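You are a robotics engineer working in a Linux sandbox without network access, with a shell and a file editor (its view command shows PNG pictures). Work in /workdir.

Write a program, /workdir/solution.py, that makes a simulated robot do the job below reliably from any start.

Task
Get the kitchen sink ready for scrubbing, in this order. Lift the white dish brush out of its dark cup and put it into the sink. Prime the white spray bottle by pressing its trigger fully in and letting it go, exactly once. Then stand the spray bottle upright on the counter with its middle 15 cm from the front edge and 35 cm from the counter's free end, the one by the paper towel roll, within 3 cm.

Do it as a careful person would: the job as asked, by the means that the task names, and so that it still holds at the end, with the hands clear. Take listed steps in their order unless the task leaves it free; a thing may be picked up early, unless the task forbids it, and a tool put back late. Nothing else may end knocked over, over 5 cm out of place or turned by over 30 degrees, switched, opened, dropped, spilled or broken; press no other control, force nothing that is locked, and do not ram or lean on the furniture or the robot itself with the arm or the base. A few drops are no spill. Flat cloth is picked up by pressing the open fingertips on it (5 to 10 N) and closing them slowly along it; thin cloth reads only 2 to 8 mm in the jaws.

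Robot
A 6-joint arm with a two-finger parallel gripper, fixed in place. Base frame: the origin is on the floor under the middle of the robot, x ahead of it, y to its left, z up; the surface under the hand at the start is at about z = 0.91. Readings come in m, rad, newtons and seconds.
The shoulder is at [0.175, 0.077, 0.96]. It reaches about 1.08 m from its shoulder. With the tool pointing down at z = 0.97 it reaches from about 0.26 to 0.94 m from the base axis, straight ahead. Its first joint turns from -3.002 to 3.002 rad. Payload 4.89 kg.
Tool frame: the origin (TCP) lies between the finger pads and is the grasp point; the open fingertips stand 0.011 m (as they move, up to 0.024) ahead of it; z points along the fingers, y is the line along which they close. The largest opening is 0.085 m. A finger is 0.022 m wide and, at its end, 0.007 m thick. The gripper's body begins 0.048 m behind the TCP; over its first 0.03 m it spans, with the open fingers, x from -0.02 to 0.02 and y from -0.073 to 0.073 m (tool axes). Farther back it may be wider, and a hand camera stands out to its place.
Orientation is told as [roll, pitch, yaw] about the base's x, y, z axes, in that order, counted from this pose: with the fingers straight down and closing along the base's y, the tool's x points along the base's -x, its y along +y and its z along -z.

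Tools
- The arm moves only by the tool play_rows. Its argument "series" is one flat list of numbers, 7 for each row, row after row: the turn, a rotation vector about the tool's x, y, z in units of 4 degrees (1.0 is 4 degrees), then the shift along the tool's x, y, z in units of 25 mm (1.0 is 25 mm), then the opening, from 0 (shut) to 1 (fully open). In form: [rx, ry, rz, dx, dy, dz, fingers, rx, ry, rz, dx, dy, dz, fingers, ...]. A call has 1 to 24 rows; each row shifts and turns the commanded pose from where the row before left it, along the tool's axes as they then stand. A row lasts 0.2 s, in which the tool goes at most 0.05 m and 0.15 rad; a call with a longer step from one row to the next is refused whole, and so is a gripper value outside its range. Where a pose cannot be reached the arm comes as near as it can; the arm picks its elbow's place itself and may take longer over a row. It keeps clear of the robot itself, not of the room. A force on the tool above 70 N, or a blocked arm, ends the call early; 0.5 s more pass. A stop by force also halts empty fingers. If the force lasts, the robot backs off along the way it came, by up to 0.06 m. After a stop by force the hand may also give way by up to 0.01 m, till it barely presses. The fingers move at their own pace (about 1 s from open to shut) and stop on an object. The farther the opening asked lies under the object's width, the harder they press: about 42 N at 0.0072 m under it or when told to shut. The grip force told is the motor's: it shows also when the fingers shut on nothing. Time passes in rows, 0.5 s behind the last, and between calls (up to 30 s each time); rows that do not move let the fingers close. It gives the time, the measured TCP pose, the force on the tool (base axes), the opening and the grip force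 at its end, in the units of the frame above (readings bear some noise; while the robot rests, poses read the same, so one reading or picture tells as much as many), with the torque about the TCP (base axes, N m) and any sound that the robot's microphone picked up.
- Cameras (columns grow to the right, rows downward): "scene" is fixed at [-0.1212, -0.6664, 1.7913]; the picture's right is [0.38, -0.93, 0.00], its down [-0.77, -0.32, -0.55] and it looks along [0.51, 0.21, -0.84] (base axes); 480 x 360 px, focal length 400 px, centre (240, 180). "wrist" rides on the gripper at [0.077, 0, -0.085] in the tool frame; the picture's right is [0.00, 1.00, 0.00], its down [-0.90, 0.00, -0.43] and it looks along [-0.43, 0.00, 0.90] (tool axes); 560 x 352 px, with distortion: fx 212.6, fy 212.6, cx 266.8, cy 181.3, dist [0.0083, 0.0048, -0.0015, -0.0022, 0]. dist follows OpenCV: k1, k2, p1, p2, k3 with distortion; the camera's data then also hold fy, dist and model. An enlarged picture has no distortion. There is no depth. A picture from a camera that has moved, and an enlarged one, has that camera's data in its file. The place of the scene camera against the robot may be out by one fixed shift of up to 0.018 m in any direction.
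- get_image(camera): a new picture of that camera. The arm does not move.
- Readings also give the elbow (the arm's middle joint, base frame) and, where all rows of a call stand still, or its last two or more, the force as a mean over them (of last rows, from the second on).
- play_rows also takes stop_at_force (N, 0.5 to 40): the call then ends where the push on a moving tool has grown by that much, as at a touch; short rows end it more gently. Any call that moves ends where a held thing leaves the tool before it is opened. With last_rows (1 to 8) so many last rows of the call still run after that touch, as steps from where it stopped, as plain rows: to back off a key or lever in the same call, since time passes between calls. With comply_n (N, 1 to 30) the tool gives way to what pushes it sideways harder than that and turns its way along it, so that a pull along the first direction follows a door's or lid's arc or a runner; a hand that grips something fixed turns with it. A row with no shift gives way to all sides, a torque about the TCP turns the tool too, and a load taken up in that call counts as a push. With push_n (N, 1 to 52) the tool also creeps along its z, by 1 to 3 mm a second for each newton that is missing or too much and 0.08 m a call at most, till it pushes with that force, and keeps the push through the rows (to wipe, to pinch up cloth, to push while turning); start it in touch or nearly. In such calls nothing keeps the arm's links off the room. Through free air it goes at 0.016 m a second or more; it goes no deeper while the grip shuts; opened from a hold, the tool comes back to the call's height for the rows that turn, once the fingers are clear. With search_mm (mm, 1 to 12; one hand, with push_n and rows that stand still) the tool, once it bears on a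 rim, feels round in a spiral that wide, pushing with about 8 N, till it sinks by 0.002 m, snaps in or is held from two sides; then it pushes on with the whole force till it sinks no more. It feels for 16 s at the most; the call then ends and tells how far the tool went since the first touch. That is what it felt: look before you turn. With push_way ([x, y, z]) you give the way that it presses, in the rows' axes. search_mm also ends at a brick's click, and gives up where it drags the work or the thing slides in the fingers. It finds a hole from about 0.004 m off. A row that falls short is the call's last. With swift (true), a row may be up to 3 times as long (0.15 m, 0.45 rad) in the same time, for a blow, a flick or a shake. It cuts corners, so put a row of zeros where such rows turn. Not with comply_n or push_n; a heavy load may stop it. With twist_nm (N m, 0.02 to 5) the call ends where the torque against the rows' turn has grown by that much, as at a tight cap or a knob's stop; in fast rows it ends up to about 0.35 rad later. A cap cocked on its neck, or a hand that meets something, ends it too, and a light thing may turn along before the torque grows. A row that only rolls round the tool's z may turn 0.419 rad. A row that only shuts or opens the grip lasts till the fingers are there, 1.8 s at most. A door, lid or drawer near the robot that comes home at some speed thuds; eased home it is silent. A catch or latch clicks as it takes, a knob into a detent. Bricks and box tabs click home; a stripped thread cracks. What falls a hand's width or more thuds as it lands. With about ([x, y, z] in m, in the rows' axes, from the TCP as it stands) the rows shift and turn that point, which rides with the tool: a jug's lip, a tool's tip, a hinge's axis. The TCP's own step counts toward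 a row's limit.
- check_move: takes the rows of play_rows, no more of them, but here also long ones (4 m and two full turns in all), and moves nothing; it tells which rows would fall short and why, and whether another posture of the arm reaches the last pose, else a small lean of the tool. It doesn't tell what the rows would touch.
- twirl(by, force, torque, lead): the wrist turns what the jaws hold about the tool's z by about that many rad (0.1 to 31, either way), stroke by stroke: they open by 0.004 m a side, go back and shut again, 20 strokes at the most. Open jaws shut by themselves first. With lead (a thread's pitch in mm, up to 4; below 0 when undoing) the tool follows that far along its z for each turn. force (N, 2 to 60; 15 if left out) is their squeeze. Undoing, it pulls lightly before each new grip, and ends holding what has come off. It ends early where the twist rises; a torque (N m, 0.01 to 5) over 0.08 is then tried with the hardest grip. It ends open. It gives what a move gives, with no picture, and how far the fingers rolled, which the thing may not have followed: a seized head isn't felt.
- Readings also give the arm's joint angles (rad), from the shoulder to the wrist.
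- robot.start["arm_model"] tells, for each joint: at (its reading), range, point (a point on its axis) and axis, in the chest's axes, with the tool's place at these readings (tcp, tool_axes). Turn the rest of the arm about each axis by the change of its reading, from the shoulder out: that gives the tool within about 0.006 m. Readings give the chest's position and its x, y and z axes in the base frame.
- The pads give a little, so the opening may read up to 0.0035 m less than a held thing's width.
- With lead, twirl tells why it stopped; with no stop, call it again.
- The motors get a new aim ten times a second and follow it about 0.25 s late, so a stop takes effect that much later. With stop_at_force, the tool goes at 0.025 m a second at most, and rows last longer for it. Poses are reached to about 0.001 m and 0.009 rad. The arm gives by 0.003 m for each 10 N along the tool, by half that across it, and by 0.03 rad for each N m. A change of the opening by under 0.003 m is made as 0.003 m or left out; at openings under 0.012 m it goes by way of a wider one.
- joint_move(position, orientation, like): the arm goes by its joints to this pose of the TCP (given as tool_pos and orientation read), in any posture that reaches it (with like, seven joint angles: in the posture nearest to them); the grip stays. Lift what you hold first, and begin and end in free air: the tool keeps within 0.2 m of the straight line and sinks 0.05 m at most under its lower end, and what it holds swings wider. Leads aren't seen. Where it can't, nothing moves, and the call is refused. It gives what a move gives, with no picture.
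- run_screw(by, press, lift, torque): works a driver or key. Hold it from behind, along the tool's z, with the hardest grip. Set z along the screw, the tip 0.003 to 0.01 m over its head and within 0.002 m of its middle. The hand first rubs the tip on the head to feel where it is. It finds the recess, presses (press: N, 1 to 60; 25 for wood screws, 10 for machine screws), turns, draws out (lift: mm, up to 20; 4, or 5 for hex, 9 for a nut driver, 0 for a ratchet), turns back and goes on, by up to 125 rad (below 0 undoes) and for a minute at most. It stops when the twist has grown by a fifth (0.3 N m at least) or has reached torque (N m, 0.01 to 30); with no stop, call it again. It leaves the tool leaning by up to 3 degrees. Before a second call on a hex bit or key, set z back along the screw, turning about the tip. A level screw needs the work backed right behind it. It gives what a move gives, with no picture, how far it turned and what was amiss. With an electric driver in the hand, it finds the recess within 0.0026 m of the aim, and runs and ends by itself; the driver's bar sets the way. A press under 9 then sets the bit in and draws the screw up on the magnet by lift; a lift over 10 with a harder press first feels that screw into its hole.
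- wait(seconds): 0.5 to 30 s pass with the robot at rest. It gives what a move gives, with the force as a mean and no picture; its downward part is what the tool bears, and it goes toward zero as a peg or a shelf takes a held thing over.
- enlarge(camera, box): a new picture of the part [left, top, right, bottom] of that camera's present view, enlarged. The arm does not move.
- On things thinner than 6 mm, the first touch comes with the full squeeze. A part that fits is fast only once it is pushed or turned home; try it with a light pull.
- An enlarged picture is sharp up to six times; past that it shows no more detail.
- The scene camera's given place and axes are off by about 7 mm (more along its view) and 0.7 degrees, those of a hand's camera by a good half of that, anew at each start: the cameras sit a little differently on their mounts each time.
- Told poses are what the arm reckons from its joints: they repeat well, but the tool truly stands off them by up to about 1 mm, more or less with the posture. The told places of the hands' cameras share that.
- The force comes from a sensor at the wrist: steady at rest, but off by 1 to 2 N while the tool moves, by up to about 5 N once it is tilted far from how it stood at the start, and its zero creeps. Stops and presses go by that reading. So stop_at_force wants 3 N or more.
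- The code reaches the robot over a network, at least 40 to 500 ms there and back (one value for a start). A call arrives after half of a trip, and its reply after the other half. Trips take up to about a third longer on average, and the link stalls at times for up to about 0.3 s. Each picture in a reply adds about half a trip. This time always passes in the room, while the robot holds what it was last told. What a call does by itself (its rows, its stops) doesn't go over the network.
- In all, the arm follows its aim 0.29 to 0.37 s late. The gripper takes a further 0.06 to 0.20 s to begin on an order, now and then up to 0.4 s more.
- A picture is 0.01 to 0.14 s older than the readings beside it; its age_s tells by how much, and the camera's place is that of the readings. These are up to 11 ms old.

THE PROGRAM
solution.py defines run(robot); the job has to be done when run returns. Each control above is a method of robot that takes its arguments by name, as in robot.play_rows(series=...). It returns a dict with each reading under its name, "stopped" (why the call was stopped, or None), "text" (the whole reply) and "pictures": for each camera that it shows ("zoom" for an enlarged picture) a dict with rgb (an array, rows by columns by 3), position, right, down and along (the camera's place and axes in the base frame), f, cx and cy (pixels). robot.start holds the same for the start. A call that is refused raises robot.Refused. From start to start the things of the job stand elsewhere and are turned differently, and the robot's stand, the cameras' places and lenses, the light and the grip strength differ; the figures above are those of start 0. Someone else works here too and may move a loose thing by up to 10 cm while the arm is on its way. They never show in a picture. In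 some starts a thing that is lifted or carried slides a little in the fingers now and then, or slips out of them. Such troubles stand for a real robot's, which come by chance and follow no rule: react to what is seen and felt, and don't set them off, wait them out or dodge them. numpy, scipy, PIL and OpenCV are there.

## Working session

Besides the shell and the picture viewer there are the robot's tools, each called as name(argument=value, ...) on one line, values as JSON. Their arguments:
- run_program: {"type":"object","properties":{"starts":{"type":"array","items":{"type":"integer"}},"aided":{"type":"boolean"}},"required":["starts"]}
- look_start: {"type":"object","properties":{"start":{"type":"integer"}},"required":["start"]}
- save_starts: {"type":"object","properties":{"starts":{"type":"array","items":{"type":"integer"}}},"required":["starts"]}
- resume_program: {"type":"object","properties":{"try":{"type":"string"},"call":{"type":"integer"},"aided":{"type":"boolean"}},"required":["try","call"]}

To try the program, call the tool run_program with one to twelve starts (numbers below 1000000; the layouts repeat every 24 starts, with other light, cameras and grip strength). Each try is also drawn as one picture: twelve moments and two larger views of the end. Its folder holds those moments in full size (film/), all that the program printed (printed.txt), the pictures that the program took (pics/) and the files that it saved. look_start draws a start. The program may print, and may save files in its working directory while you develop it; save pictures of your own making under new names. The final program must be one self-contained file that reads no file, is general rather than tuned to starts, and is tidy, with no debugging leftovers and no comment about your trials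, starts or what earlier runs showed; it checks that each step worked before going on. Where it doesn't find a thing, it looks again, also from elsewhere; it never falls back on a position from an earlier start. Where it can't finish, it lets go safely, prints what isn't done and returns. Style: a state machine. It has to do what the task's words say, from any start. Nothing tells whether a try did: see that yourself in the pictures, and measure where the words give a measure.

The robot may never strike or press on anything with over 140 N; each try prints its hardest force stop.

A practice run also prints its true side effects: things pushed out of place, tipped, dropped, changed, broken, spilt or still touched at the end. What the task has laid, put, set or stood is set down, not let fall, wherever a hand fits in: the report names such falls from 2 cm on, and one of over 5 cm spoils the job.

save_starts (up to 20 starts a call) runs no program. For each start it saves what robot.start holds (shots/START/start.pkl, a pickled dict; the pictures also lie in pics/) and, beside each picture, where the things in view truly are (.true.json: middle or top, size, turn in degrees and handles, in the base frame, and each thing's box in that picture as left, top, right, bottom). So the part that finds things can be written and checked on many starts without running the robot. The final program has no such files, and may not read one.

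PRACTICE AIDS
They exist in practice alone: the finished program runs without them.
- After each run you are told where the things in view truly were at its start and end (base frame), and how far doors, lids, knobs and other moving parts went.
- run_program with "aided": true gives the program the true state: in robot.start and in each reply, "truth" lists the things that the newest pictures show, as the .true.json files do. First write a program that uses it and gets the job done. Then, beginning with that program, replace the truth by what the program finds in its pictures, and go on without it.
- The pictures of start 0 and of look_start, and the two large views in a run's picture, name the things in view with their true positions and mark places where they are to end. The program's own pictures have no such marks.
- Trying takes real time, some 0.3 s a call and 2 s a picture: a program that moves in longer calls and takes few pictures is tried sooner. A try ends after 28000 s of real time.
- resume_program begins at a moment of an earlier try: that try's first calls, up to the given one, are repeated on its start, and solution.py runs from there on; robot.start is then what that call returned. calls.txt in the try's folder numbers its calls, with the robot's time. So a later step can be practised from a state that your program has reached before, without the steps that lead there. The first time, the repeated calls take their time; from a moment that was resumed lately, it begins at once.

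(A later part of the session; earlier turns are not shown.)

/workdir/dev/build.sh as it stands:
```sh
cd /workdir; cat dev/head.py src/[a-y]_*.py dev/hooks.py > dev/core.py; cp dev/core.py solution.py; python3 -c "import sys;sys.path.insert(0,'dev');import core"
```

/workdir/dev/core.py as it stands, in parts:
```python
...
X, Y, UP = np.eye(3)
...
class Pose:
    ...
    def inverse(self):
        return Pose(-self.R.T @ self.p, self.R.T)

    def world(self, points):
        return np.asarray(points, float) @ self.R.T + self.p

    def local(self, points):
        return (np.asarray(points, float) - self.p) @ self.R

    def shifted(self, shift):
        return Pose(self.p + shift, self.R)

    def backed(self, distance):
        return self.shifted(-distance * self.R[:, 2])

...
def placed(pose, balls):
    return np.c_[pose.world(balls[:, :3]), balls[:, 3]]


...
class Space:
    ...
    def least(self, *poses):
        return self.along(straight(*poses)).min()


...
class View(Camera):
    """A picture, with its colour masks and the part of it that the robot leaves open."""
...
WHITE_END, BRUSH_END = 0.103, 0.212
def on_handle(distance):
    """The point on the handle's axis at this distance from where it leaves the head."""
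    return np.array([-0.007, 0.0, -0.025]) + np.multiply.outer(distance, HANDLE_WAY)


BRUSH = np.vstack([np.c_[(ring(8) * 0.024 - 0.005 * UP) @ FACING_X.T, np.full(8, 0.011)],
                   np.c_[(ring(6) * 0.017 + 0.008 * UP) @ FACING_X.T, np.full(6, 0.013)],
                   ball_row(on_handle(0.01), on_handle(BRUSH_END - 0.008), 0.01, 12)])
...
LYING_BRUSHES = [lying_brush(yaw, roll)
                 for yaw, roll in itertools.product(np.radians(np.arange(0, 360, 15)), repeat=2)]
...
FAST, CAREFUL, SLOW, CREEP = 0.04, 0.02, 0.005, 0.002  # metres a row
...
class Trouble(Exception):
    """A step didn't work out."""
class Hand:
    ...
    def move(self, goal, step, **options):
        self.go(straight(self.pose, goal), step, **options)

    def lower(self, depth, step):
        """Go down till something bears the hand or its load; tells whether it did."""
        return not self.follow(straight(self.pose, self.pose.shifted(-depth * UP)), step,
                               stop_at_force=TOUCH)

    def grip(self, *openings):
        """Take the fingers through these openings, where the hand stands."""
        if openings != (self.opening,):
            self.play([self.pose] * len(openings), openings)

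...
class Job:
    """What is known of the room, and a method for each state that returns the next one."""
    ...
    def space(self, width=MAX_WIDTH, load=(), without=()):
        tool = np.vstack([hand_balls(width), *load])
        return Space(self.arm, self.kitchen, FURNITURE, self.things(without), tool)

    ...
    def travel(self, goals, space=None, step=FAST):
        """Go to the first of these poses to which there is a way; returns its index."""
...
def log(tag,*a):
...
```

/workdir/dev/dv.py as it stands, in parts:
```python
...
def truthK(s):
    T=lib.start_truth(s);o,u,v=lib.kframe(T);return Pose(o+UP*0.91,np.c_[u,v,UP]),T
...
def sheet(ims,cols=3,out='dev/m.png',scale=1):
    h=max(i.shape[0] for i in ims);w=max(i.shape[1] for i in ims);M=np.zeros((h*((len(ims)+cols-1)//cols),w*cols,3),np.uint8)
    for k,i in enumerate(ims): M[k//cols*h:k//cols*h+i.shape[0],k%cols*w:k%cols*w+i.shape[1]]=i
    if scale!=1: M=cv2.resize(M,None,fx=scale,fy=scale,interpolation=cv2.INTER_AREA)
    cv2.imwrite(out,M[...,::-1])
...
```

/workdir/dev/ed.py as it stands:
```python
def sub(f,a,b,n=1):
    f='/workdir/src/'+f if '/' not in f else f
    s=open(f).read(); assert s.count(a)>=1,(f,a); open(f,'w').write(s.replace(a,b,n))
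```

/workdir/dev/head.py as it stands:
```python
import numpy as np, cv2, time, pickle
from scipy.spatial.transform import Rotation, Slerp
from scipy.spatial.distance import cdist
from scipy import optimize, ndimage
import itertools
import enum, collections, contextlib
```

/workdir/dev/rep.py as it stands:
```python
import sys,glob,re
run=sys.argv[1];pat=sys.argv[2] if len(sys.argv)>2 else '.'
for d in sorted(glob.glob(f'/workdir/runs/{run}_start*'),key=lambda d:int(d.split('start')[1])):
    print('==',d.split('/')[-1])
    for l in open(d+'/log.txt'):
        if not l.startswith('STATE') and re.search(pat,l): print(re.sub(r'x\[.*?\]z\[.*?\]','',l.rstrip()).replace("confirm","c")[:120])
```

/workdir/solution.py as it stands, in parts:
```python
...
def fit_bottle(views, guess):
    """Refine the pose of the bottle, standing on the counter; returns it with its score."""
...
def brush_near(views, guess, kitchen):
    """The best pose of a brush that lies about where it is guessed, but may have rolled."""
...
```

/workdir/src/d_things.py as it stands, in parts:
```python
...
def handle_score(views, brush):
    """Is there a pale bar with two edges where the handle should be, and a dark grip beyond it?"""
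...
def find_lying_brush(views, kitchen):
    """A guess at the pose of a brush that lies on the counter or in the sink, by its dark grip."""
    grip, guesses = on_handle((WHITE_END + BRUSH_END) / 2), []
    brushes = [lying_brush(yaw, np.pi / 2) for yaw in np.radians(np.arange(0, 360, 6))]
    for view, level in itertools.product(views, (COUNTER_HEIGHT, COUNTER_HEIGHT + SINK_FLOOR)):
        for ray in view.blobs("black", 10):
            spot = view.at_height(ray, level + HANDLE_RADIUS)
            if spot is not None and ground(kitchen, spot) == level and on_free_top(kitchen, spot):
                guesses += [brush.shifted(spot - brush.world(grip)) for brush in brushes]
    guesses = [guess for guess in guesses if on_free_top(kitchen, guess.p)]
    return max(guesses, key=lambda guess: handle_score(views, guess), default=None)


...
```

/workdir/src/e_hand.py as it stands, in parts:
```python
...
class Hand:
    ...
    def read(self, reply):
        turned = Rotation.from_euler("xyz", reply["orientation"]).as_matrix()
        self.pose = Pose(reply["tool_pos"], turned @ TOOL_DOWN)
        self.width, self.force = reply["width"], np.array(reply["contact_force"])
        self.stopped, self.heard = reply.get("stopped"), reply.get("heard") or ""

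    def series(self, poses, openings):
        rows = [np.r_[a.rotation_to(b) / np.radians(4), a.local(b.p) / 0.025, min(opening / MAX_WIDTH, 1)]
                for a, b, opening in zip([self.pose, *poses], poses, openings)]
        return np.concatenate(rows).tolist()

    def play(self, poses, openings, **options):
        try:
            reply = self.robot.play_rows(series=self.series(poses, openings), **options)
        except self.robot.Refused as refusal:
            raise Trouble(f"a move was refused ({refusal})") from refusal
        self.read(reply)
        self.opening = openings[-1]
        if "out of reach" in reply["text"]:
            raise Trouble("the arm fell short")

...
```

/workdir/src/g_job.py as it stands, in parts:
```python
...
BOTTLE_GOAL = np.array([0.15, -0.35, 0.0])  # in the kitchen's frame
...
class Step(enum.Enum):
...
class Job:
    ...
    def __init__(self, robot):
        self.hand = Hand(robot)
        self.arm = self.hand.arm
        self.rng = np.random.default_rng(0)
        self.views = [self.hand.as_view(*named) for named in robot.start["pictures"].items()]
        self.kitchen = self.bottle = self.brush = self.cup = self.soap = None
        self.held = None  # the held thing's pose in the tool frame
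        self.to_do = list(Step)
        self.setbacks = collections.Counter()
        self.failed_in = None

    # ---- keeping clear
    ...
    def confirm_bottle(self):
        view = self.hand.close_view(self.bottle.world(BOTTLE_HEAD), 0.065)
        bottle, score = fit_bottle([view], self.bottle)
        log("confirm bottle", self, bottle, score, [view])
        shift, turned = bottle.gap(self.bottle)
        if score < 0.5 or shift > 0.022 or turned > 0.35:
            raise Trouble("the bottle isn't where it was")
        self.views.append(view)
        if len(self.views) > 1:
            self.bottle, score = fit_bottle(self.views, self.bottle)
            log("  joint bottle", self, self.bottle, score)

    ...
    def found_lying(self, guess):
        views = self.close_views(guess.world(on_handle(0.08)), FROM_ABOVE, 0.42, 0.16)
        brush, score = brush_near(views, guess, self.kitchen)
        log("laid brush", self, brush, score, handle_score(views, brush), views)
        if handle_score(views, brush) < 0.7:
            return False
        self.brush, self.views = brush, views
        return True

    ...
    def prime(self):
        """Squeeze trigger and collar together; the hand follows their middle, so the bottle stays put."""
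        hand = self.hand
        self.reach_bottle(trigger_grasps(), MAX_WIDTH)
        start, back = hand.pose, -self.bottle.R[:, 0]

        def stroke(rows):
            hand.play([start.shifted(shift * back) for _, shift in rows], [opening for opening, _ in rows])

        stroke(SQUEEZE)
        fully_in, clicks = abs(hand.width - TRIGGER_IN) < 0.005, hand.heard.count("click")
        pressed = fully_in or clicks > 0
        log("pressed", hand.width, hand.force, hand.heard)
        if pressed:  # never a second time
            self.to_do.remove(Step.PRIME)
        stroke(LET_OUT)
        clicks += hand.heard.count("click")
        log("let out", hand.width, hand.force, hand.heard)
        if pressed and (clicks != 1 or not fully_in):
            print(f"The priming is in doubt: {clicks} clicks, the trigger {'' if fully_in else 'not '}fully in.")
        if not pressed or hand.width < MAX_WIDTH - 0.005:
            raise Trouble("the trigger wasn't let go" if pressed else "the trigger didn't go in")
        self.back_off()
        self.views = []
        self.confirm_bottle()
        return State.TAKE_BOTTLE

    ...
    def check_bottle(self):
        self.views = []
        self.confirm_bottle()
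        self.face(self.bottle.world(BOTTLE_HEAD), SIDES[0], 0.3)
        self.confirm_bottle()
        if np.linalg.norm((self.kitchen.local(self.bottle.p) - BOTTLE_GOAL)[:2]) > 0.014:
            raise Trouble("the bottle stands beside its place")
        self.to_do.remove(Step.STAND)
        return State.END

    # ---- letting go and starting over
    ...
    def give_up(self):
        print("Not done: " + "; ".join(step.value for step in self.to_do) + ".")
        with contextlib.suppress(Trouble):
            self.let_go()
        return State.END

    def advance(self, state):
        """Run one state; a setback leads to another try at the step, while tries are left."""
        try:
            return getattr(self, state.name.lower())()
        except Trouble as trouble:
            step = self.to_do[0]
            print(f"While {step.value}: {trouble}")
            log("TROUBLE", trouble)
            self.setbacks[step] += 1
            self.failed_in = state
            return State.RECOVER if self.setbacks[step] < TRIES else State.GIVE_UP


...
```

run_program(starts=[1,3,5,9,11], aided=true)

```text
start 1: the program ran to its end; ended at 155 s after 83 calls; force stops 0; side effects: none; picture: runs/032_start1/film.png
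truly, at the start (base frame, m): dish brush middle [0.394, -0.613, 1.044], turned -146.0 degrees; kitchen sink middle [0.131, -0.831, 0.826], turned -45.0 degrees; spray bottle trigger middle [0.365, -0.346, 1.135], turned to -0.0 degrees (shut 0.0, open 20.0); spray bottle middle [0.391, -0.32, 1.045], turned 45.0 degrees; kitchen counter top [0.396, -0.382, 0.91], turned -45.0 degrees; faucet spout middle [0.215, -0.911, 1.049], turned to 0.0 degrees (shut -35.0, open 35.0)
truly, at the end (base frame, m): dish brush middle [0.28, -0.832, 0.772], turned 130.0 degrees; kitchen sink middle [0.131, -0.831, 0.826], turned -45.0 degrees; spray bottle trigger middle [0.28, -0.503, 1.135], turned to -0.0 degrees (shut 0.0, open 20.0); spray bottle middle [0.305, -0.476, 1.045], turned 47.0 degrees; kitchen counter top [0.396, -0.382, 0.91], turned -45.0 degrees; cinnamon jar middle [0.544, -0.677, 1.25], turned -145.0 degrees; turmeric jar middle [0.591, -0.63, 1.25], turned -156.0 degrees; thyme jar middle [0.497, -0.724, 1.25], turned -103.0 degrees
truly, parts that move: spray bottle trigger turns from 0 (shut) to 20 (open) degrees: -0 at the start, -0 to 20 on the way, -0 at the end; faucet spout turns from -35 (shut) to 35 (open) degrees: 0 at the start, 0 to 0 on the way, 0 at the end; faucet lever turns from 0 (shut) to 30 (open) degrees: -0 at the start, -0 to -0 on the way, -0 at the end; top counter drawer slides from 0 (shut) to 359 (open) mm: 0 at the start, 0 to 0 on the way, 0 at the end
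While putting the brush into the sink: the held thing left the tool

start 3: the program ran to its end; ended at 185 s after 138 calls; force stops 0; side effects: none; picture: runs/032_start3/film.png
truly, at the start (base frame, m): dish brush middle [0.394, -0.613, 1.044], turned -146.0 degrees; kitchen sink middle [0.131, -0.831, 0.826], turned -45.0 degrees; spray bottle trigger middle [0.446, -0.422, 1.135], turned to -0.0 degrees (shut 0.0, open 20.0); spray bottle middle [0.472, -0.396, 1.045], turned 45.0 degrees; kitchen counter top [0.396, -0.382, 0.91], turned -45.0 degrees; dish soap bottle middle [0.543, -0.572, 1.035], turned -75.0 degrees; cinnamon jar middle [0.544, -0.677, 1.25], turned -145.0 degrees; turmeric jar middle [0.591, -0.63, 1.25], turned -156.0 degrees; thyme jar middle [0.498, -0.723, 1.25], turned -103.0 degrees; paper towel roll middle [0.629, -0.457, 1.058], turned -45.0 degrees; brush cup middle [0.434, -0.635, 0.96], turned -45.0 degrees; oregano jar middle [0.638, -0.583, 1.25], turned -166.0 degrees; chili jar middle [0.451, -0.77, 1.25], turned -148.0 degrees; cumin jar middle [0.684, -0.537, 1.25], turned -133.0 degrees; ginger jar middle [0.404, -0.817, 1.25], turned -168.0 degrees
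truly, at the end (base frame, m): dish brush middle [0.185, -0.878, 0.764], turned -172.0 degrees; kitchen sink middle [0.131, -0.831, 0.826], turned -45.0 degrees; spray bottle trigger middle [0.276, -0.503, 1.135], turned to -0.0 degrees (shut 0.0, open 20.0); spray bottle middle [0.303, -0.477, 1.045], turned 45.0 degrees; kitchen counter top [0.396, -0.382, 0.91], turned -45.0 degrees; cinnamon jar middle [0.544, -0.677, 1.25], turned -145.0 degrees; turmeric jar middle [0.591, -0.63, 1.25], turned -156.0 degrees; paper towel roll middle [0.629, -0.457, 1.058], turned -45.0 degrees
truly, parts that move: spray bottle trigger turns from 0 (shut) to 20 (open) degrees: -0 at the start, -0 to 20 on the way, -0 at the end; faucet spout turns from -35 (shut) to 35 (open) degrees: 0 at the start, 0 to 0 on the way, 0 at the end; faucet lever turns from 0 (shut) to 30 (open) degrees: -0 at the start, -0 to -0 on the way, -0 at the end; top counter drawer slides from 0 (shut) to 359 (open) mm: 0 at the start, 0 to 0 on the way, 0 at the end
While putting the brush into the sink: the held thing left the tool
While putting the brush into the sink: the brush wasn't found

start 5: the program ran to its end; ended at 150 s after 83 calls; force stops 0; side effects: none; picture: runs/032_start5/film.png
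truly, at the start (base frame, m): dish brush middle [0.712, -0.155, 1.044], turned -101.0 degrees; kitchen sink middle [0.68, -0.495, 0.826], turned 0.0 degrees; spray bottle trigger middle [0.584, 0.008, 1.135], turned to -0.0 degrees (shut 0.0, open 20.0); spray bottle middle [0.584, 0.044, 1.045], turned 90.0 degrees; kitchen counter top [0.55, 0.01, 0.91], turned 0.0 degrees; thyme jar middle [0.863, -0.16, 1.25], turned -58.0 degrees; cinnamon jar middle [0.863, -0.094, 1.25], turned -100.0 degrees; chili jar middle [0.863, -0.226, 1.25], turned -103.0 degrees; turmeric jar middle [0.863, -0.028, 1.25], turned -111.0 degrees; ginger jar middle [0.863, -0.292, 1.25], turned -123.0 degrees; brush cup middle [0.756, -0.143, 0.96], turned 0.0 degrees; dish soap bottle middle [0.789, -0.02, 1.035], turned -30.0 degrees
truly, at the end (base frame, m): dish brush middle [0.764, -0.56, 0.772], turned 152.0 degrees; kitchen sink middle [0.68, -0.495, 0.826], turned 0.0 degrees; spray bottle trigger middle [0.555, -0.164, 1.135], turned to -0.0 degrees (shut 0.0, open 20.0); spray bottle middle [0.555, -0.128, 1.045], turned 89.0 degrees; kitchen counter top [0.55, 0.01, 0.91], turned 0.0 degrees
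truly, parts that move: spray bottle trigger turns from 0 (shut) to 20 (open) degrees: -0 at the start, -0 to 20 on the way, -0 at the end; faucet spout turns from -35 (shut) to 35 (open) degrees: 0 at the start, 0 to 0 on the way, 0 at the end; faucet lever turns from 0 (shut) to 30 (open) degrees: -0 at the start, -0 to -0 on the way, -0 at the end; top counter drawer slides from 0 (shut) to 359 (open) mm: 0 at the start, 0 to 0 on the way, 0 at the end
While putting the brush into the sink: the held thing left the tool

start 9: the program ran to its end; ended at 325 s after 311 calls; force stops 0; side effects: dish brush on the floor; picture: runs/032_start9/film.png
truly, at the start (base frame, m): dish brush middle [0.712, -0.105, 1.044], turned -101.0 degrees; kitchen sink middle [0.68, -0.445, 0.826], turned 0.0 degrees; spray bottle trigger middle [0.447, 0.054, 1.135], turned to -0.0 degrees (shut 0.0, open 20.0); spray bottle middle [0.447, 0.09, 1.045], turned 90.0 degrees; kitchen counter top [0.55, 0.06, 0.91], turned 0.0 degrees; thyme jar middle [0.863, -0.11, 1.25], turned -58.0 degrees; cinnamon jar middle [0.863, -0.044, 1.25], turned -100.0 degrees; chili jar middle [0.863, -0.176, 1.25], turned -103.0 degrees; turmeric jar middle [0.863, 0.022, 1.25], turned -111.0 degrees; ginger jar middle [0.863, -0.242, 1.25], turned -123.0 degrees; dish soap bottle middle [0.789, 0.03, 1.035], turned -30.0 degrees; brush cup middle [0.756, -0.093, 0.96], turned 0.0 degrees; oregano jar middle [0.863, 0.088, 1.25], turned -121.0 degrees; nutmeg jar middle [0.863, -0.308, 1.25], turned -89.0 degrees
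truly, at the end (base frame, m): kitchen sink middle [0.68, -0.445, 0.826], turned 0.0 degrees; spray bottle trigger middle [0.447, 0.054, 1.135], turned to -0.0 degrees (shut 0.0, open 20.0); spray bottle middle [0.447, 0.09, 1.045], turned 90.0 degrees; kitchen counter top [0.55, 0.06, 0.91], turned 0.0 degrees; nutmeg jar middle [0.863, -0.308, 1.25], turned -89.0 degrees; ginger jar middle [0.863, -0.242, 1.25], turned -123.0 degrees; chili jar middle [0.863, -0.176, 1.25], turned -103.0 degrees; faucet spout middle [0.797, -0.442, 1.049], turned to 0.0 degrees (shut -35.0, open 35.0); thyme jar middle [0.863, -0.11, 1.25], turned -58.0 degrees; cinnamon jar middle [0.863, -0.044, 1.25], turned -100.0 degrees; brush cup middle [0.756, -0.093, 0.96], turned 0.0 degrees; turmeric jar middle [0.863, 0.022, 1.25], turned -111.0 degrees; faucet lever middle [0.922, -0.433, 1.007], turned to -0.0 degrees (shut 0.0, open 30.0)
truly, parts that move: spray bottle trigger turns from 0 (shut) to 20 (open) degrees: -0 at the start, -0 to -0 on the way, -0 at the end; faucet spout turns from -35 (shut) to 35 (open) degrees: 0 at the start, 0 to 0 on the way, 0 at the end; faucet lever turns from 0 (shut) to 30 (open) degrees: -0 at the start, -0 to -0 on the way, -0 at the end
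While putting the brush into the sink: the held thing left the tool
While putting the brush into the sink: the brush wasn't found
While putting the brush into the sink: the brush wasn't found
While putting the brush into the sink: the brush wasn't found
While putting the brush into the sink: the brush wasn't found
While putting the brush into the sink: the brush wasn't found
While putting the brush into the sink: the brush wasn't found
While putting the brush into the sink: the brush wasn't found
Not done: putting the brush into the sink; priming the spray bottle; standing the spray bottle in its place.

start 11: the program ran to its end; ended at 252 s after 283 calls; force stops 0; side effects: dish brush on the floor; picture: runs/032_start11/film.png
truly, at the start (base frame, m): dish brush middle [0.359, -0.648, 1.044], turned -146.0 degrees; kitchen sink middle [0.096, -0.866, 0.826], turned -45.0 degrees; spray bottle trigger middle [0.39, -0.433, 1.135], turned to -0.0 degrees (shut 0.0, open 20.0); spray bottle middle [0.416, -0.407, 1.045], turned 45.0 degrees; kitchen counter top [0.361, -0.417, 0.91], turned -45.0 degrees; paper towel roll middle [0.594, -0.493, 1.058], turned -45.0 degrees; turmeric jar middle [0.556, -0.665, 1.25], turned -156.0 degrees; dish soap bottle middle [0.508, -0.607, 1.035], turned -75.0 degrees; oregano jar middle [0.602, -0.619, 1.25], turned -166.0 degrees; cinnamon jar middle [0.509, -0.712, 1.25], turned -145.0 degrees; cumin jar middle [0.649, -0.572, 1.25], turned -133.0 degrees; thyme jar middle [0.462, -0.759, 1.25], turned -103.0 degrees; brush cup middle [0.399, -0.671, 0.96], turned -45.0 degrees; paprika jar middle [0.696, -0.525, 1.25], turned -97.0 degrees; chili jar middle [0.416, -0.805, 1.25], turned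 -148.0 degrees; paper towel stand middle [0.591, -0.491, 1.075], turned 155.0 degrees
truly, at the end (base frame, m): dish brush middle [-0.3, -0.273, 0.02], turned -84.0 degrees; kitchen sink middle [0.096, -0.866, 0.826], turned -45.0 degrees; spray bottle trigger middle [0.39, -0.433, 1.135], turned to -0.0 degrees (shut 0.0, open 20.0); spray bottle middle [0.416, -0.407, 1.045], turned 45.0 degrees; kitchen counter top [0.361, -0.417, 0.91], turned -45.0 degrees; cinnamon jar middle [0.509, -0.712, 1.25], turned -145.0 degrees; thyme jar middle [0.462, -0.759, 1.25], turned -103.0 degrees; turmeric jar middle [0.556, -0.665, 1.25], turned -156.0 degrees; chili jar middle [0.416, -0.805, 1.25], turned -148.0 degrees; oregano jar middle [0.602, -0.619, 1.25], turned -166.0 degrees
truly, parts that move: spray bottle trigger turns from 0 (shut) to 20 (open) degrees: -0 at the start, -0 to -0 on the way, -0 at the end; faucet spout turns from -35 (shut) to 35 (open) degrees: 0 at the start, 0 to 0 on the way, 0 at the end
While putting the brush into the sink: the held thing left the tool
While putting the brush into the sink: the brush wasn't found
While putting the brush into the sink: the brush wasn't found
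While putting the brush into the sink: the brush wasn't found
While putting the brush into the sink: the brush wasn't found
While putting the brush into the sink: the brush wasn't found
While putting the brush into the sink: the brush wasn't found
While putting the brush into the sink: the brush wasn't found
Not done: putting the brush into the sink; priming the spray bottle; standing the spray bottle in its place.
```

```bash
cd /workdir && python3 dev/rep.py 032 'brush|DROP|TROUBLE' | sed -n '1,/start9/p' | cut -c1-110; python3 - <<'EOF'
import cv2,glob,numpy as np,sys
sys.path.insert(0,'/workdir/dev')
from dv import sheet
fs=sorted(glob.glob('/workdir/runs/032_start3/ov*.jpg'))[4:16]
print([f[-8:] for f in fs])
sheet([cv2.imread(f)[...,::-1] for f in fs],4,'/workdir/dev/m.png',0.6)
EOF
```

```text
== 032_start1
brush [0.273,-0.399,0.227] 1.610 0.727
c brush [0.273,-0.4,0.227] 0.783 0.457
c brush [0.273,-0.4,0.227] 0.647 0.386
DROPPED [0.233,-0.426,0.352] thud, thud
TROUBLE the held thing left the tool
brush [0.376,-0.722,-0.141] 1.730 0.834
== 032_start3
brush [0.273,-0.398,0.228] 1.611 0.738
c brush [0.273,-0.398,0.228] 0.799 0.454
c brush [0.272,-0.398,0.229] 0.626 0.461
DROPPED [0.267,-0.466,0.332] thud, thud, thud
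TROUBLE the held thing left the tool
wide brush [0.463,-0.751,-0.14] 0.532
wide brush None None
wide brush [0.454,-0.791,-0.14] 0.513
TROUBLE the brush wasn't found
wide brush None None
wide brush [0.28,-0.68,-0.14] 0.918
laid brush [0.282,-0.656,-0.138] 0.974 0.974
== 032_start5
brush [0.272,-0.399,0.229] 1.646 0.771
c brush [0.272,-0.399,0.229] 0.822 0.600
c brush [0.272,-0.399,0.229] 0.796 0.456
DROPPED [0.214,-0.554,0.168] thud, thud
TROUBLE the held thing left the tool
brush [0.311,-0.879,-0.14] 1.799 0.913
== 032_start9
['ov05.jpg', 'ov06.jpg', 'ov07.jpg', 'ov08.jpg', 'ov09.jpg', 'ov10.jpg', 'ov11.jpg', 'ov12.jpg', 'ov13.jpg', 'ov14.jpg', 'ov15.jpg', 'ov16.jpg']
```

View /workdir/dev/m.png

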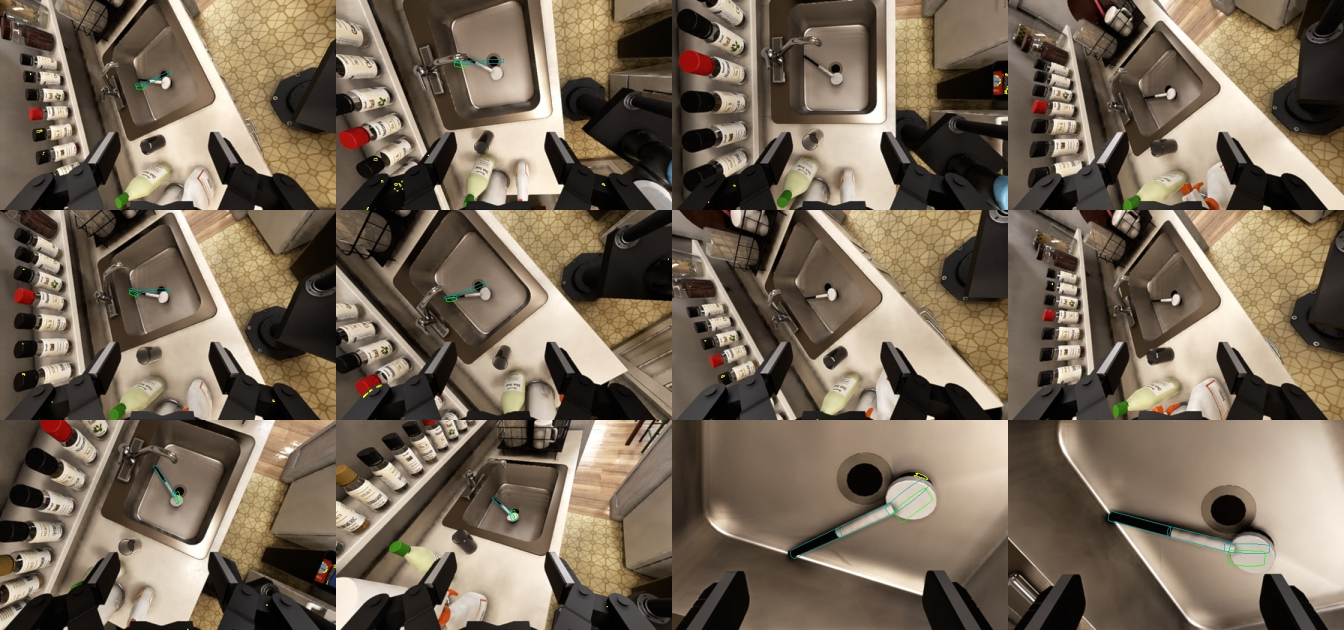

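```bash
cd /workdir && sed -i 's/view.blobs("black", 10)/view.blobs("black", None)/' src/d_things.py && sh dev/build.sh && cat > /tmp/t3.py <<'EOF'
import sys,glob;sys.path.insert(0,'/workdir/dev')
from dv import *
for s in (3,9,11):
    K,T=truthK(s);vs=[]
    for f in sorted(glob.glob(f'/workdir/runs/032_start{s}/v*.pkl')):
        tag,raw,tr,pose=pickle.load(open(f,'rb'))
        if tag=='wide brush': vs.append(View(*raw))
    out=[];t=time.time()
    for i in range(0,min(len(vs),24),2):
        g=find_lying_brush(vs[i:i+2],K)
        out.append(None if g is None else (round(float(handle_score(vs[i:i+2],g)),2),np.round(K.local(g.p)[:2],2).tolist()))
    print(s,out,time.time()-t)
EOF
python3 /tmp/t3.py
```

```text
3 [(0.7, [0.3, -0.67]), (0.92, [0.28, -0.68]), (0.87, [0.28, -0.69]), (0.95, [0.29, -0.69]), (0.92, [0.28, -0.68])] 0.6824796199798584
9 [(0.51, [0.04, -0.69]), (0.55, [0.13, -0.72]), (0.71, [0.25, -0.48]), (0.49, [0.22, -0.45]), (0.59, [0.12, -0.76]), (0.71, [0.25, -0.48]), (0.53, [0.28, -0.14]), (0.67, [0.13, -0.65]), (0.7, [0.25, -0.48]), (0.51, [0.33, -0.17]), (0.7, [0.12, -0.71]), (0.67, [0.24, -0.47])] 1.3252031803131104
11 [(0.48, [0.4, -0.22]), (0.59, [0.12, -0.77]), (0.74, [0.12, -0.72]), (0.53, [0.4, -0.17]), (0.61, [0.12, -0.75]), (0.66, [0.34, -0.23]), (0.52, [0.04, -0.73]), (0.62, [0.12, -0.69]), (0.64, [0.12, -0.73]), (0.55, [0.41, -0.23]), (0.61, [0.12, -0.7]), (0.72, [0.12, -0.73])] 1.5344603061676025
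```

```bash
cd /workdir && grep -h 'laid brush' runs/032_start9/log.txt runs/032_start11/log.txt | sed -e 's/x\[.*\]z\[.*\]//' | head; cat > dev/inject2.py <<'EOF'

# ======== fault injection (development only): the brush is left on the counter
_lay=Job.lay_brush;_done=[False]
def _lay2(self):
    if not _done[0]:
        _done[0]=True;hand=self.hand
        rng=np.random.default_rng(int(abs(hand.robot.start['pictures']['scene']['position'][0])*1e5))
        carrying = self.space(hand.width, [placed(self.held, BRUSH)], without=["brush"])
        c=[]
        for i in rng.permutation(len(LYING_BRUSHES)):
            b=LYING_BRUSHES[i].shifted(self.kitchen.world([rng.uniform(0.05,0.3),rng.uniform(-0.45,-0.28),0.0]))
            tool=b@self.held.inverse();t=self.kitchen.local(b.world(on_handle(BRUSH_END)))
            if tool.R[2,2]<-0.6 and t[0]>0.0 and t[1]>-0.5 and carrying.least(tool.shifted(0.1*UP),tool.shifted(0.04*UP))>0.025: c.append(tool)
        self.travel([t.shifted(0.1*UP) for t in c],carrying,CAREFUL)
        hand.lower(0.06,SLOW)
        hand.grip(0.06,0.06,0.06,0.06);log('DROPPED',self,hand.pose,hand.heard);hand.move(hand.pose.backed(0.06),SLOW);hand.grip(0,0,0,0)
        raise Trouble('the held thing left the tool')
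    return _lay(self)
Job.lay_brush=_lay2
EOF
cat dev/core.py dev/inject2.py > solution.py
```

```text
laid brush [0.277,-0.481,-0.099] 0.487 0.487
laid brush [0.176,-0.476,0.013] 0.479 0.479
laid brush [0.25,-0.49,0.045] 0.553 0.553
laid brush [0.193,-0.491,-0.14] 0.496 0.496
laid brush [0.268,-0.48,-0.114] 0.472 0.472
laid brush [0.226,-0.475,0.034] 0.547 0.547
laid brush [0.267,-0.48,-0.088] 0.501 0.501
```

run_program(starts=[1,5,9,16], aided=true)

```text
start 1: the program ran to its end; ended at 221 s after 117 calls; force stops 0; side effects: none; picture: runs/033_start1/film.png
truly, at the start (base frame, m): dish brush middle [0.394, -0.613, 1.044], turned -146.0 degrees; kitchen sink middle [0.131, -0.831, 0.826], turned -45.0 degrees; spray bottle trigger middle [0.365, -0.346, 1.135], turned to -0.0 degrees (shut 0.0, open 20.0); spray bottle middle [0.391, -0.32, 1.045], turned 45.0 degrees; kitchen counter top [0.396, -0.382, 0.91], turned -45.0 degrees; faucet spout middle [0.215, -0.911, 1.049], turned to 0.0 degrees (shut -35.0, open 35.0)
truly, at the end (base frame, m): dish brush middle [0.221, -0.727, 0.771], turned -118.0 degrees; kitchen sink middle [0.131, -0.831, 0.826], turned -45.0 degrees; spray bottle trigger middle [0.277, -0.501, 1.135], turned to -0.0 degrees (shut 0.0, open 20.0); spray bottle middle [0.302, -0.474, 1.045], turned 46.0 degrees; kitchen counter top [0.396, -0.382, 0.91], turned -45.0 degrees; paper towel roll middle [0.629, -0.457, 1.058], turned -45.0 degrees; cinnamon jar middle [0.544, -0.677, 1.25], turned -145.0 degrees; turmeric jar middle [0.591, -0.63, 1.25], turned -156.0 degrees; dish soap bottle middle [0.543, -0.572, 1.035], turned -75.0 degrees
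truly, parts that move: spray bottle trigger turns from 0 (shut) to 20 (open) degrees: -0 at the start, -0 to 20 on the way, -0 at the end; faucet spout turns from -35 (shut) to 35 (open) degrees: 0 at the start, 0 to 0 on the way, 0 at the end; top counter drawer slides from 0 (shut) to 359 (open) mm: 0 at the start, 0 to 0 on the way, 0 at the end; middle counter drawer slides from 0 (shut) to 359 (open) mm: 0 at the start, 0 to 0 on the way, 0 at the end; faucet lever turns from 0 (shut) to 30 (open) degrees: -0 at the start, -0 to -0 on the way, -0 at the end
While putting the brush into the sink: the held thing left the tool

start 5: the program ran to its end; ended at 227 s after 124 calls; force stops 0; side effects: none; picture: runs/033_start5/film.png
truly, at the start (base frame, m): dish brush middle [0.712, -0.155, 1.044], turned -101.0 degrees; kitchen sink middle [0.68, -0.495, 0.826], turned 0.0 degrees; spray bottle trigger middle [0.584, 0.008, 1.135], turned to -0.0 degrees (shut 0.0, open 20.0); spray bottle middle [0.584, 0.044, 1.045], turned 90.0 degrees; kitchen counter top [0.55, 0.01, 0.91], turned 0.0 degrees; thyme jar middle [0.863, -0.16, 1.25], turned -58.0 degrees; cinnamon jar middle [0.863, -0.094, 1.25], turned -100.0 degrees; chili jar middle [0.863, -0.226, 1.25], turned -103.0 degrees; turmeric jar middle [0.863, -0.028, 1.25], turned -111.0 degrees; ginger jar middle [0.863, -0.292, 1.25], turned -123.0 degrees; brush cup middle [0.756, -0.143, 0.96], turned 0.0 degrees; dish soap bottle middle [0.789, -0.02, 1.035], turned -30.0 degrees
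truly, at the end (base frame, m): dish brush middle [0.676, -0.375, 0.764], turned -75.0 degrees; kitchen sink middle [0.68, -0.495, 0.826], turned 0.0 degrees; spray bottle trigger middle [0.553, -0.164, 1.135], turned to -0.0 degrees (shut 0.0, open 20.0); spray bottle middle [0.554, -0.127, 1.045], turned 89.0 degrees; kitchen counter top [0.55, 0.01, 0.91], turned 0.0 degrees; cinnamon jar middle [0.863, -0.094, 1.25], turned -100.0 degrees; turmeric jar middle [0.863, -0.028, 1.25], turned -111.0 degrees
truly, parts that move: spray bottle trigger turns from 0 (shut) to 20 (open) degrees: -0 at the start, -0 to 20 on the way, -0 at the end; faucet spout turns from -35 (shut) to 35 (open) degrees: 0 at the start, 0 to 0 on the way, 0 at the end; top counter drawer slides from 0 (shut) to 359 (open) mm: 0 at the start, 0 to 0 on the way, 0 at the end; faucet lever turns from 0 (shut) to 30 (open) degrees: -0 at the start, -0 to -0 on the way, -0 at the end; left sink door turns from 0 (shut) to 90 (open) degrees: 0 at the start, 0 to 0 on the way, 0 at the end
While putting the brush into the sink: the held thing left the tool

start 9: the program ran to its end; ended at 204 s after 117 calls; force stops 0; side effects: none; picture: runs/033_start9/film.png
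truly, at the start (base frame, m): dish brush middle [0.712, -0.105, 1.044], turned -101.0 degrees; kitchen sink middle [0.68, -0.445, 0.826], turned 0.0 degrees; spray bottle trigger middle [0.447, 0.054, 1.135], turned to -0.0 degrees (shut 0.0, open 20.0); spray bottle middle [0.447, 0.09, 1.045], turned 90.0 degrees; kitchen counter top [0.55, 0.06, 0.91], turned 0.0 degrees; thyme jar middle [0.863, -0.11, 1.25], turned -58.0 degrees; cinnamon jar middle [0.863, -0.044, 1.25], turned -100.0 degrees; chili jar middle [0.863, -0.176, 1.25], turned -103.0 degrees; turmeric jar middle [0.863, 0.022, 1.25], turned -111.0 degrees; ginger jar middle [0.863, -0.242, 1.25], turned -123.0 degrees; dish soap bottle middle [0.789, 0.03, 1.035], turned -30.0 degrees; brush cup middle [0.756, -0.093, 0.96], turned 0.0 degrees; oregano jar middle [0.863, 0.088, 1.25], turned -121.0 degrees; nutmeg jar middle [0.863, -0.308, 1.25], turned -89.0 degrees
truly, at the end (base frame, m): dish brush middle [0.671, -0.34, 0.771], turned -58.0 degrees; kitchen sink middle [0.68, -0.445, 0.826], turned 0.0 degrees; spray bottle trigger middle [0.546, -0.117, 1.135], turned to -0.0 degrees (shut 0.0, open 20.0); spray bottle middle [0.549, -0.081, 1.045], turned 86.0 degrees; kitchen counter top [0.55, 0.06, 0.91], turned 0.0 degrees
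truly, parts that move: spray bottle trigger turns from 0 (shut) to 20 (open) degrees: -0 at the start, -0 to 20 on the way, -0 at the end; faucet spout turns from -35 (shut) to 35 (open) degrees: 0 at the start, 0 to 0 on the way, 0 at the end; faucet lever turns from 0 (shut) to 30 (open) degrees: -0 at the start, -0 to -0 on the way, -0 at the end; top counter drawer slides from 0 (shut) to 359 (open) mm: 0 at the start, 0 to 0 on the way, 0 at the end; middle counter drawer slides from 0 (shut) to 359 (open) mm: 0 at the start, 0 to 0 on the way, 0 at the end; left sink door turns from 0 (shut) to 90 (open) degrees: 0 at the start, 0 to 0 on the way, 0 at the end
While putting the brush into the sink: the held thing left the tool
While putting the brush into the sink: no clear way

start 16: the program ran to its end; ended at 251 s after 119 calls; force stops 0; side effects: none; picture: runs/033_start16/film.png
truly, at the start (base frame, m): dish brush middle [0.394, -0.613, 1.044], turned -146.0 degrees; kitchen sink middle [0.131, -0.831, 0.826], turned -45.0 degrees; spray bottle trigger middle [0.38, -0.342, 1.135], turned to -0.0 degrees (shut 0.0, open 20.0); spray bottle middle [0.406, -0.316, 1.045], turned 45.0 degrees; kitchen counter top [0.396, -0.382, 0.91], turned -45.0 degrees
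truly, at the end (base frame, m): dish brush middle [0.209, -0.741, 0.772], turned 61.0 degrees; kitchen sink middle [0.131, -0.831, 0.826], turned -45.0 degrees; spray bottle trigger middle [0.277, -0.508, 1.135], turned to -0.0 degrees (shut 0.0, open 20.0); spray bottle middle [0.302, -0.481, 1.045], turned 48.0 degrees; kitchen counter top [0.396, -0.382, 0.91], turned -45.0 degrees; cinnamon jar middle [0.544, -0.677, 1.25], turned -145.0 degrees; turmeric jar middle [0.591, -0.63, 1.25], turned -156.0 degrees; dish soap bottle middle [0.543, -0.572, 1.035], turned -75.0 degrees; paper towel roll middle [0.629, -0.457, 1.058], turned -45.0 degrees
truly, parts that move: spray bottle trigger turns from 0 (shut) to 20 (open) degrees: -0 at the start, -0 to 20 on the way, -0 at the end; faucet spout turns from -35 (shut) to 35 (open) degrees: 0 at the start, 0 to 0 on the way, 0 at the end; faucet lever turns from 0 (shut) to 30 (open) degrees: -0 at the start, -0 to -0 on the way, -0 at the end; top counter drawer slides from 0 (shut) to 359 (open) mm: 0 at the start, 0 to 0 on the way, 0 at the end
While putting the brush into the sink: the held thing left the tool
While putting the brush into the sink: the brush isn't where it was
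```

```bash
cd /workdir && python3 dev/rep.py 033 'brush|DROP|TROUBLE|grasp|gripped|touched|place|press|let out' | awk '/DROPPED/{p=1} /^==/{print;p=0} p&&!/bottle/{print}' | cut -c1-100 | grep -v '0.254\]\|0.204\]\|0.024 \['
```

```text
== 033_start1
DROPPED [0.108,-0.376,0.078]
TROUBLE the held thing left the tool
brush [0.112,-0.366,0.033] 1.725 0.830
grasp [0.147,-0.304,0.027] 6
c brush [0.113,-0.365,0.033] 0.906 0.906
c brush [0.111,-0.366,0.035] 0.821 0.821
gripped 0.018 [0.5, -1.6, 3.9]
place [0.239,-0.58,-0.142]
touched 0.014 [1.5, 0.1, 0.3] 0.018
laid brush [0.169,-0.583,-0.124] 1.808 0.913
pressed 0.051 [4.9, 1.3, 0.0] click
let out 0.085 [4.6, 0.7, 0.4]
touched -0.001 [-0.2, 0.1, -5.2] 0.024
== 033_start5
DROPPED [0.131,-0.426,0.083]
TROUBLE the held thing left the tool
wide brush [0.2,-0.469,0.028] 0.721
laid brush [0.177,-0.465,0.025] 1.230 0.917
grasp [0.221,-0.41,0.026] 8
c brush [0.178,-0.466,0.026] 0.926 0.926
c brush [0.179,-0.467,0.027] 0.833 0.833
gripped 0.018 [-0.3, -1.2, 1.5]
place [0.242,-0.615,-0.14]
touched 0.012 [0.4, -1.9, -0.2] 0.018
laid brush [0.176,-0.63,-0.14] 1.279 0.926
pressed 0.051 [0.1, -2.7, 0.1] click
let out 0.085 [0.2, -3.5, -0.2]
touched -0.000 [0.2, 0.6, -5.1] 0.024
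== 033_start9
DROPPED [0.187,-0.431,0.08]
TROUBLE the held thing left the tool
brush [0.194,-0.417,0.029] 1.685 0.788
TROUBLE no clear way
brush [0.195,-0.418,0.029] 1.561 0.657
grasp [0.175,-0.351,0.026] 4
c brush [0.195,-0.418,0.029] 0.843 0.843
c brush [0.194,-0.419,0.029] 0.770 0.770
gripped 0.018 [0.0, -0.8, -0.1]
place [0.239,-0.619,-0.139]
touched 0.010 [0.6, -0.2, -0.4] 0.018
laid brush [0.171,-0.638,-0.128] 1.825 0.951
grasp [0.043,-0.203,0.205] 0.035
pressed 0.052 [0.5, 0.9, 2.2] click
let out 0.085 [1.2, 0.2, 0.2]
touched -0.000 [-0.3, 0.0, -6.2] 0.024
== 033_start16
DROPPED [0.118,-0.437,0.083]
TROUBLE the held thing left the tool
brush [0.088,-0.407,0.024] 1.874 0.924
grasp [0.151,-0.335,0.026] 8
c brush [0.088,-0.406,0.02] 0.314 0.314
TROUBLE the brush isn't where it was
brush [0.128,-0.346,0.017] 1.895 0.927
grasp [0.174,-0.292,0.026] 6
c brush [0.128,-0.346,0.016] 0.931 0.931
c brush [0.128,-0.346,0.015] 0.852 0.852
gripped 0.018 [-0.8, -2.4, 6.8]
place [0.24,-0.614,-0.141]
touched 0.011 [0.8, 0.0, 0.9] 0.018
laid brush [0.172,-0.633,-0.137] 1.919 0.977
pressed 0.052 [0.9, 2.0, -0.4] click
let out 0.085 [0.2, 1.3, -0.1]
touched 0.000 [-0.1, -0.2, -5.9] 0.024
```

```bash
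cd /workdir && cat > /tmp/e5.py <<'EOF'
import sys; sys.path.insert(0,'dev')
from ed import sub
G='src/g_job.py'
sub('src/e_hand.py','''        try:
            reply = self.robot.play_rows(series=self.series(poses, openings), **options)
        except self.robot.Refused as refusal:
            raise Trouble(f"a move was refused ({refusal})") from refusal
''','''        reply = self.robot.play_rows(series=self.series(poses, openings), **options)
''')
sub(G,'''        except Trouble as trouble:''','''        except self.mishaps as trouble:''')
sub(G,'''contextlib.suppress(Trouble)''','''contextlib.suppress(*self.mishaps)''')
sub(G,'''        self.failed_in = None
''','''        self.mishaps = Trouble, robot.Refused
        self.failed_in = None
''')
sub(G,'''        brush, score = brush_near(views, guess, self.kitchen)
        log("laid brush", self, brush, score, handle_score(views, brush), views)''','''        brush, _ = brush_near(views, guess, self.kitchen)
        log("laid brush", self, brush, _, handle_score(views, brush), views)''')
sub(G,'''            self.bottle, score = fit_bottle(self.views, self.bottle)
            log("  joint bottle", self, self.bottle, score)''','''            self.bottle, _ = fit_bottle(self.views, self.bottle)
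            log("  joint bottle", self, self.bottle, _)''')
sub(G,'''        if pressed and (clicks != 1 or not fully_in):
            print(f"The priming is in doubt: {clicks} clicks, the trigger {'' if fully_in else 'not '}fully in.")
''','''        if pressed:
            print(f"The trigger went {'fully' if fully_in else 'only partly'} in; clicks heard: {clicks}.")
''')
sub(G,'''        if np.linalg.norm((self.kitchen.local(self.bottle.p) - BOTTLE_GOAL)[:2]) > 0.014:
            raise Trouble("the bottle stands beside its place")
        self.to_do.remove(Step.STAND)
''','''        if np.linalg.norm((self.kitchen.local(self.bottle.p) - BOTTLE_GOAL)[:2]) > 0.014:
            raise Trouble("the bottle stands beside its place")
        self.to_do.remove(Step.STAND)
        print("The brush lies in the sink and the spray bottle stands in its place.")
''')
EOF
python3 /tmp/e5.py; cat > dev/final.py <<'EOF'
import glob,re
head='''"""Gets the kitchen sink ready: brush into the sink, spray bottle primed once and stood in its place.

The counter is found by its edges, the brush and the bottle by matching their shapes to the pictures.
A state machine (Job) does the steps in order. It checks each one, and after a setback it lets go,
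looks again and tries that step anew.
"""
import collections
import contextlib
import enum
import itertools

import cv2
import numpy as np
from scipy import optimize
from scipy.spatial.distance import cdist
from scipy.spatial.transform import Rotation, Slerp

'''
parts=[]
for f in sorted(glob.glob('/workdir/src/[a-y]_*.py')):
    parts.append('\n'.join(l for l in open(f).read().split('\n') if not re.search(r'(^\s*|: )log\(',l)).strip('\n'))
text=head+'\n\n\n'.join(parts)+'\n'
text=re.sub(r'\n{4,}','\n\n\n',text)
open('/workdir/solution.py','w').write(text);open('/workdir/dev/final_solution.py','w').write(text)
compile(text,'s','exec');print(len(text.split('\n')),'lines; longest',max(map(len,text.split('\n'))))
EOF
sh dev/build.sh; python3 dev/final.py; python3 -m pyflakes solution.py 2>&1 | head; grep -n "ndimage\|pickle\|time\.\|open(\|[^.]log(" solution.py; python3 - <<'EOF'
import re,ast
t=open('/workdir/solution.py').read()
names=[n.name for n in ast.walk(ast.parse(t)) if isinstance(n,(ast.FunctionDef,ast.ClassDef))]+re.findall(r'^([A-Z_]+)\b',t,re.M)
print([n for n in set(names) if len(re.findall(r'\b'+n+r'\b',t))<2])
EOF
```

```text
1366 lines; longest 112
python3.13: No module named pyflakes
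['survey', 'run', 'take_bottle', '__matmul__', 'check_bottle', 'give_up', 'find_brush', 'recover', 'check_brush', 'take_brush', 'prime', 'lay_brush', 'stand_bottle']
```

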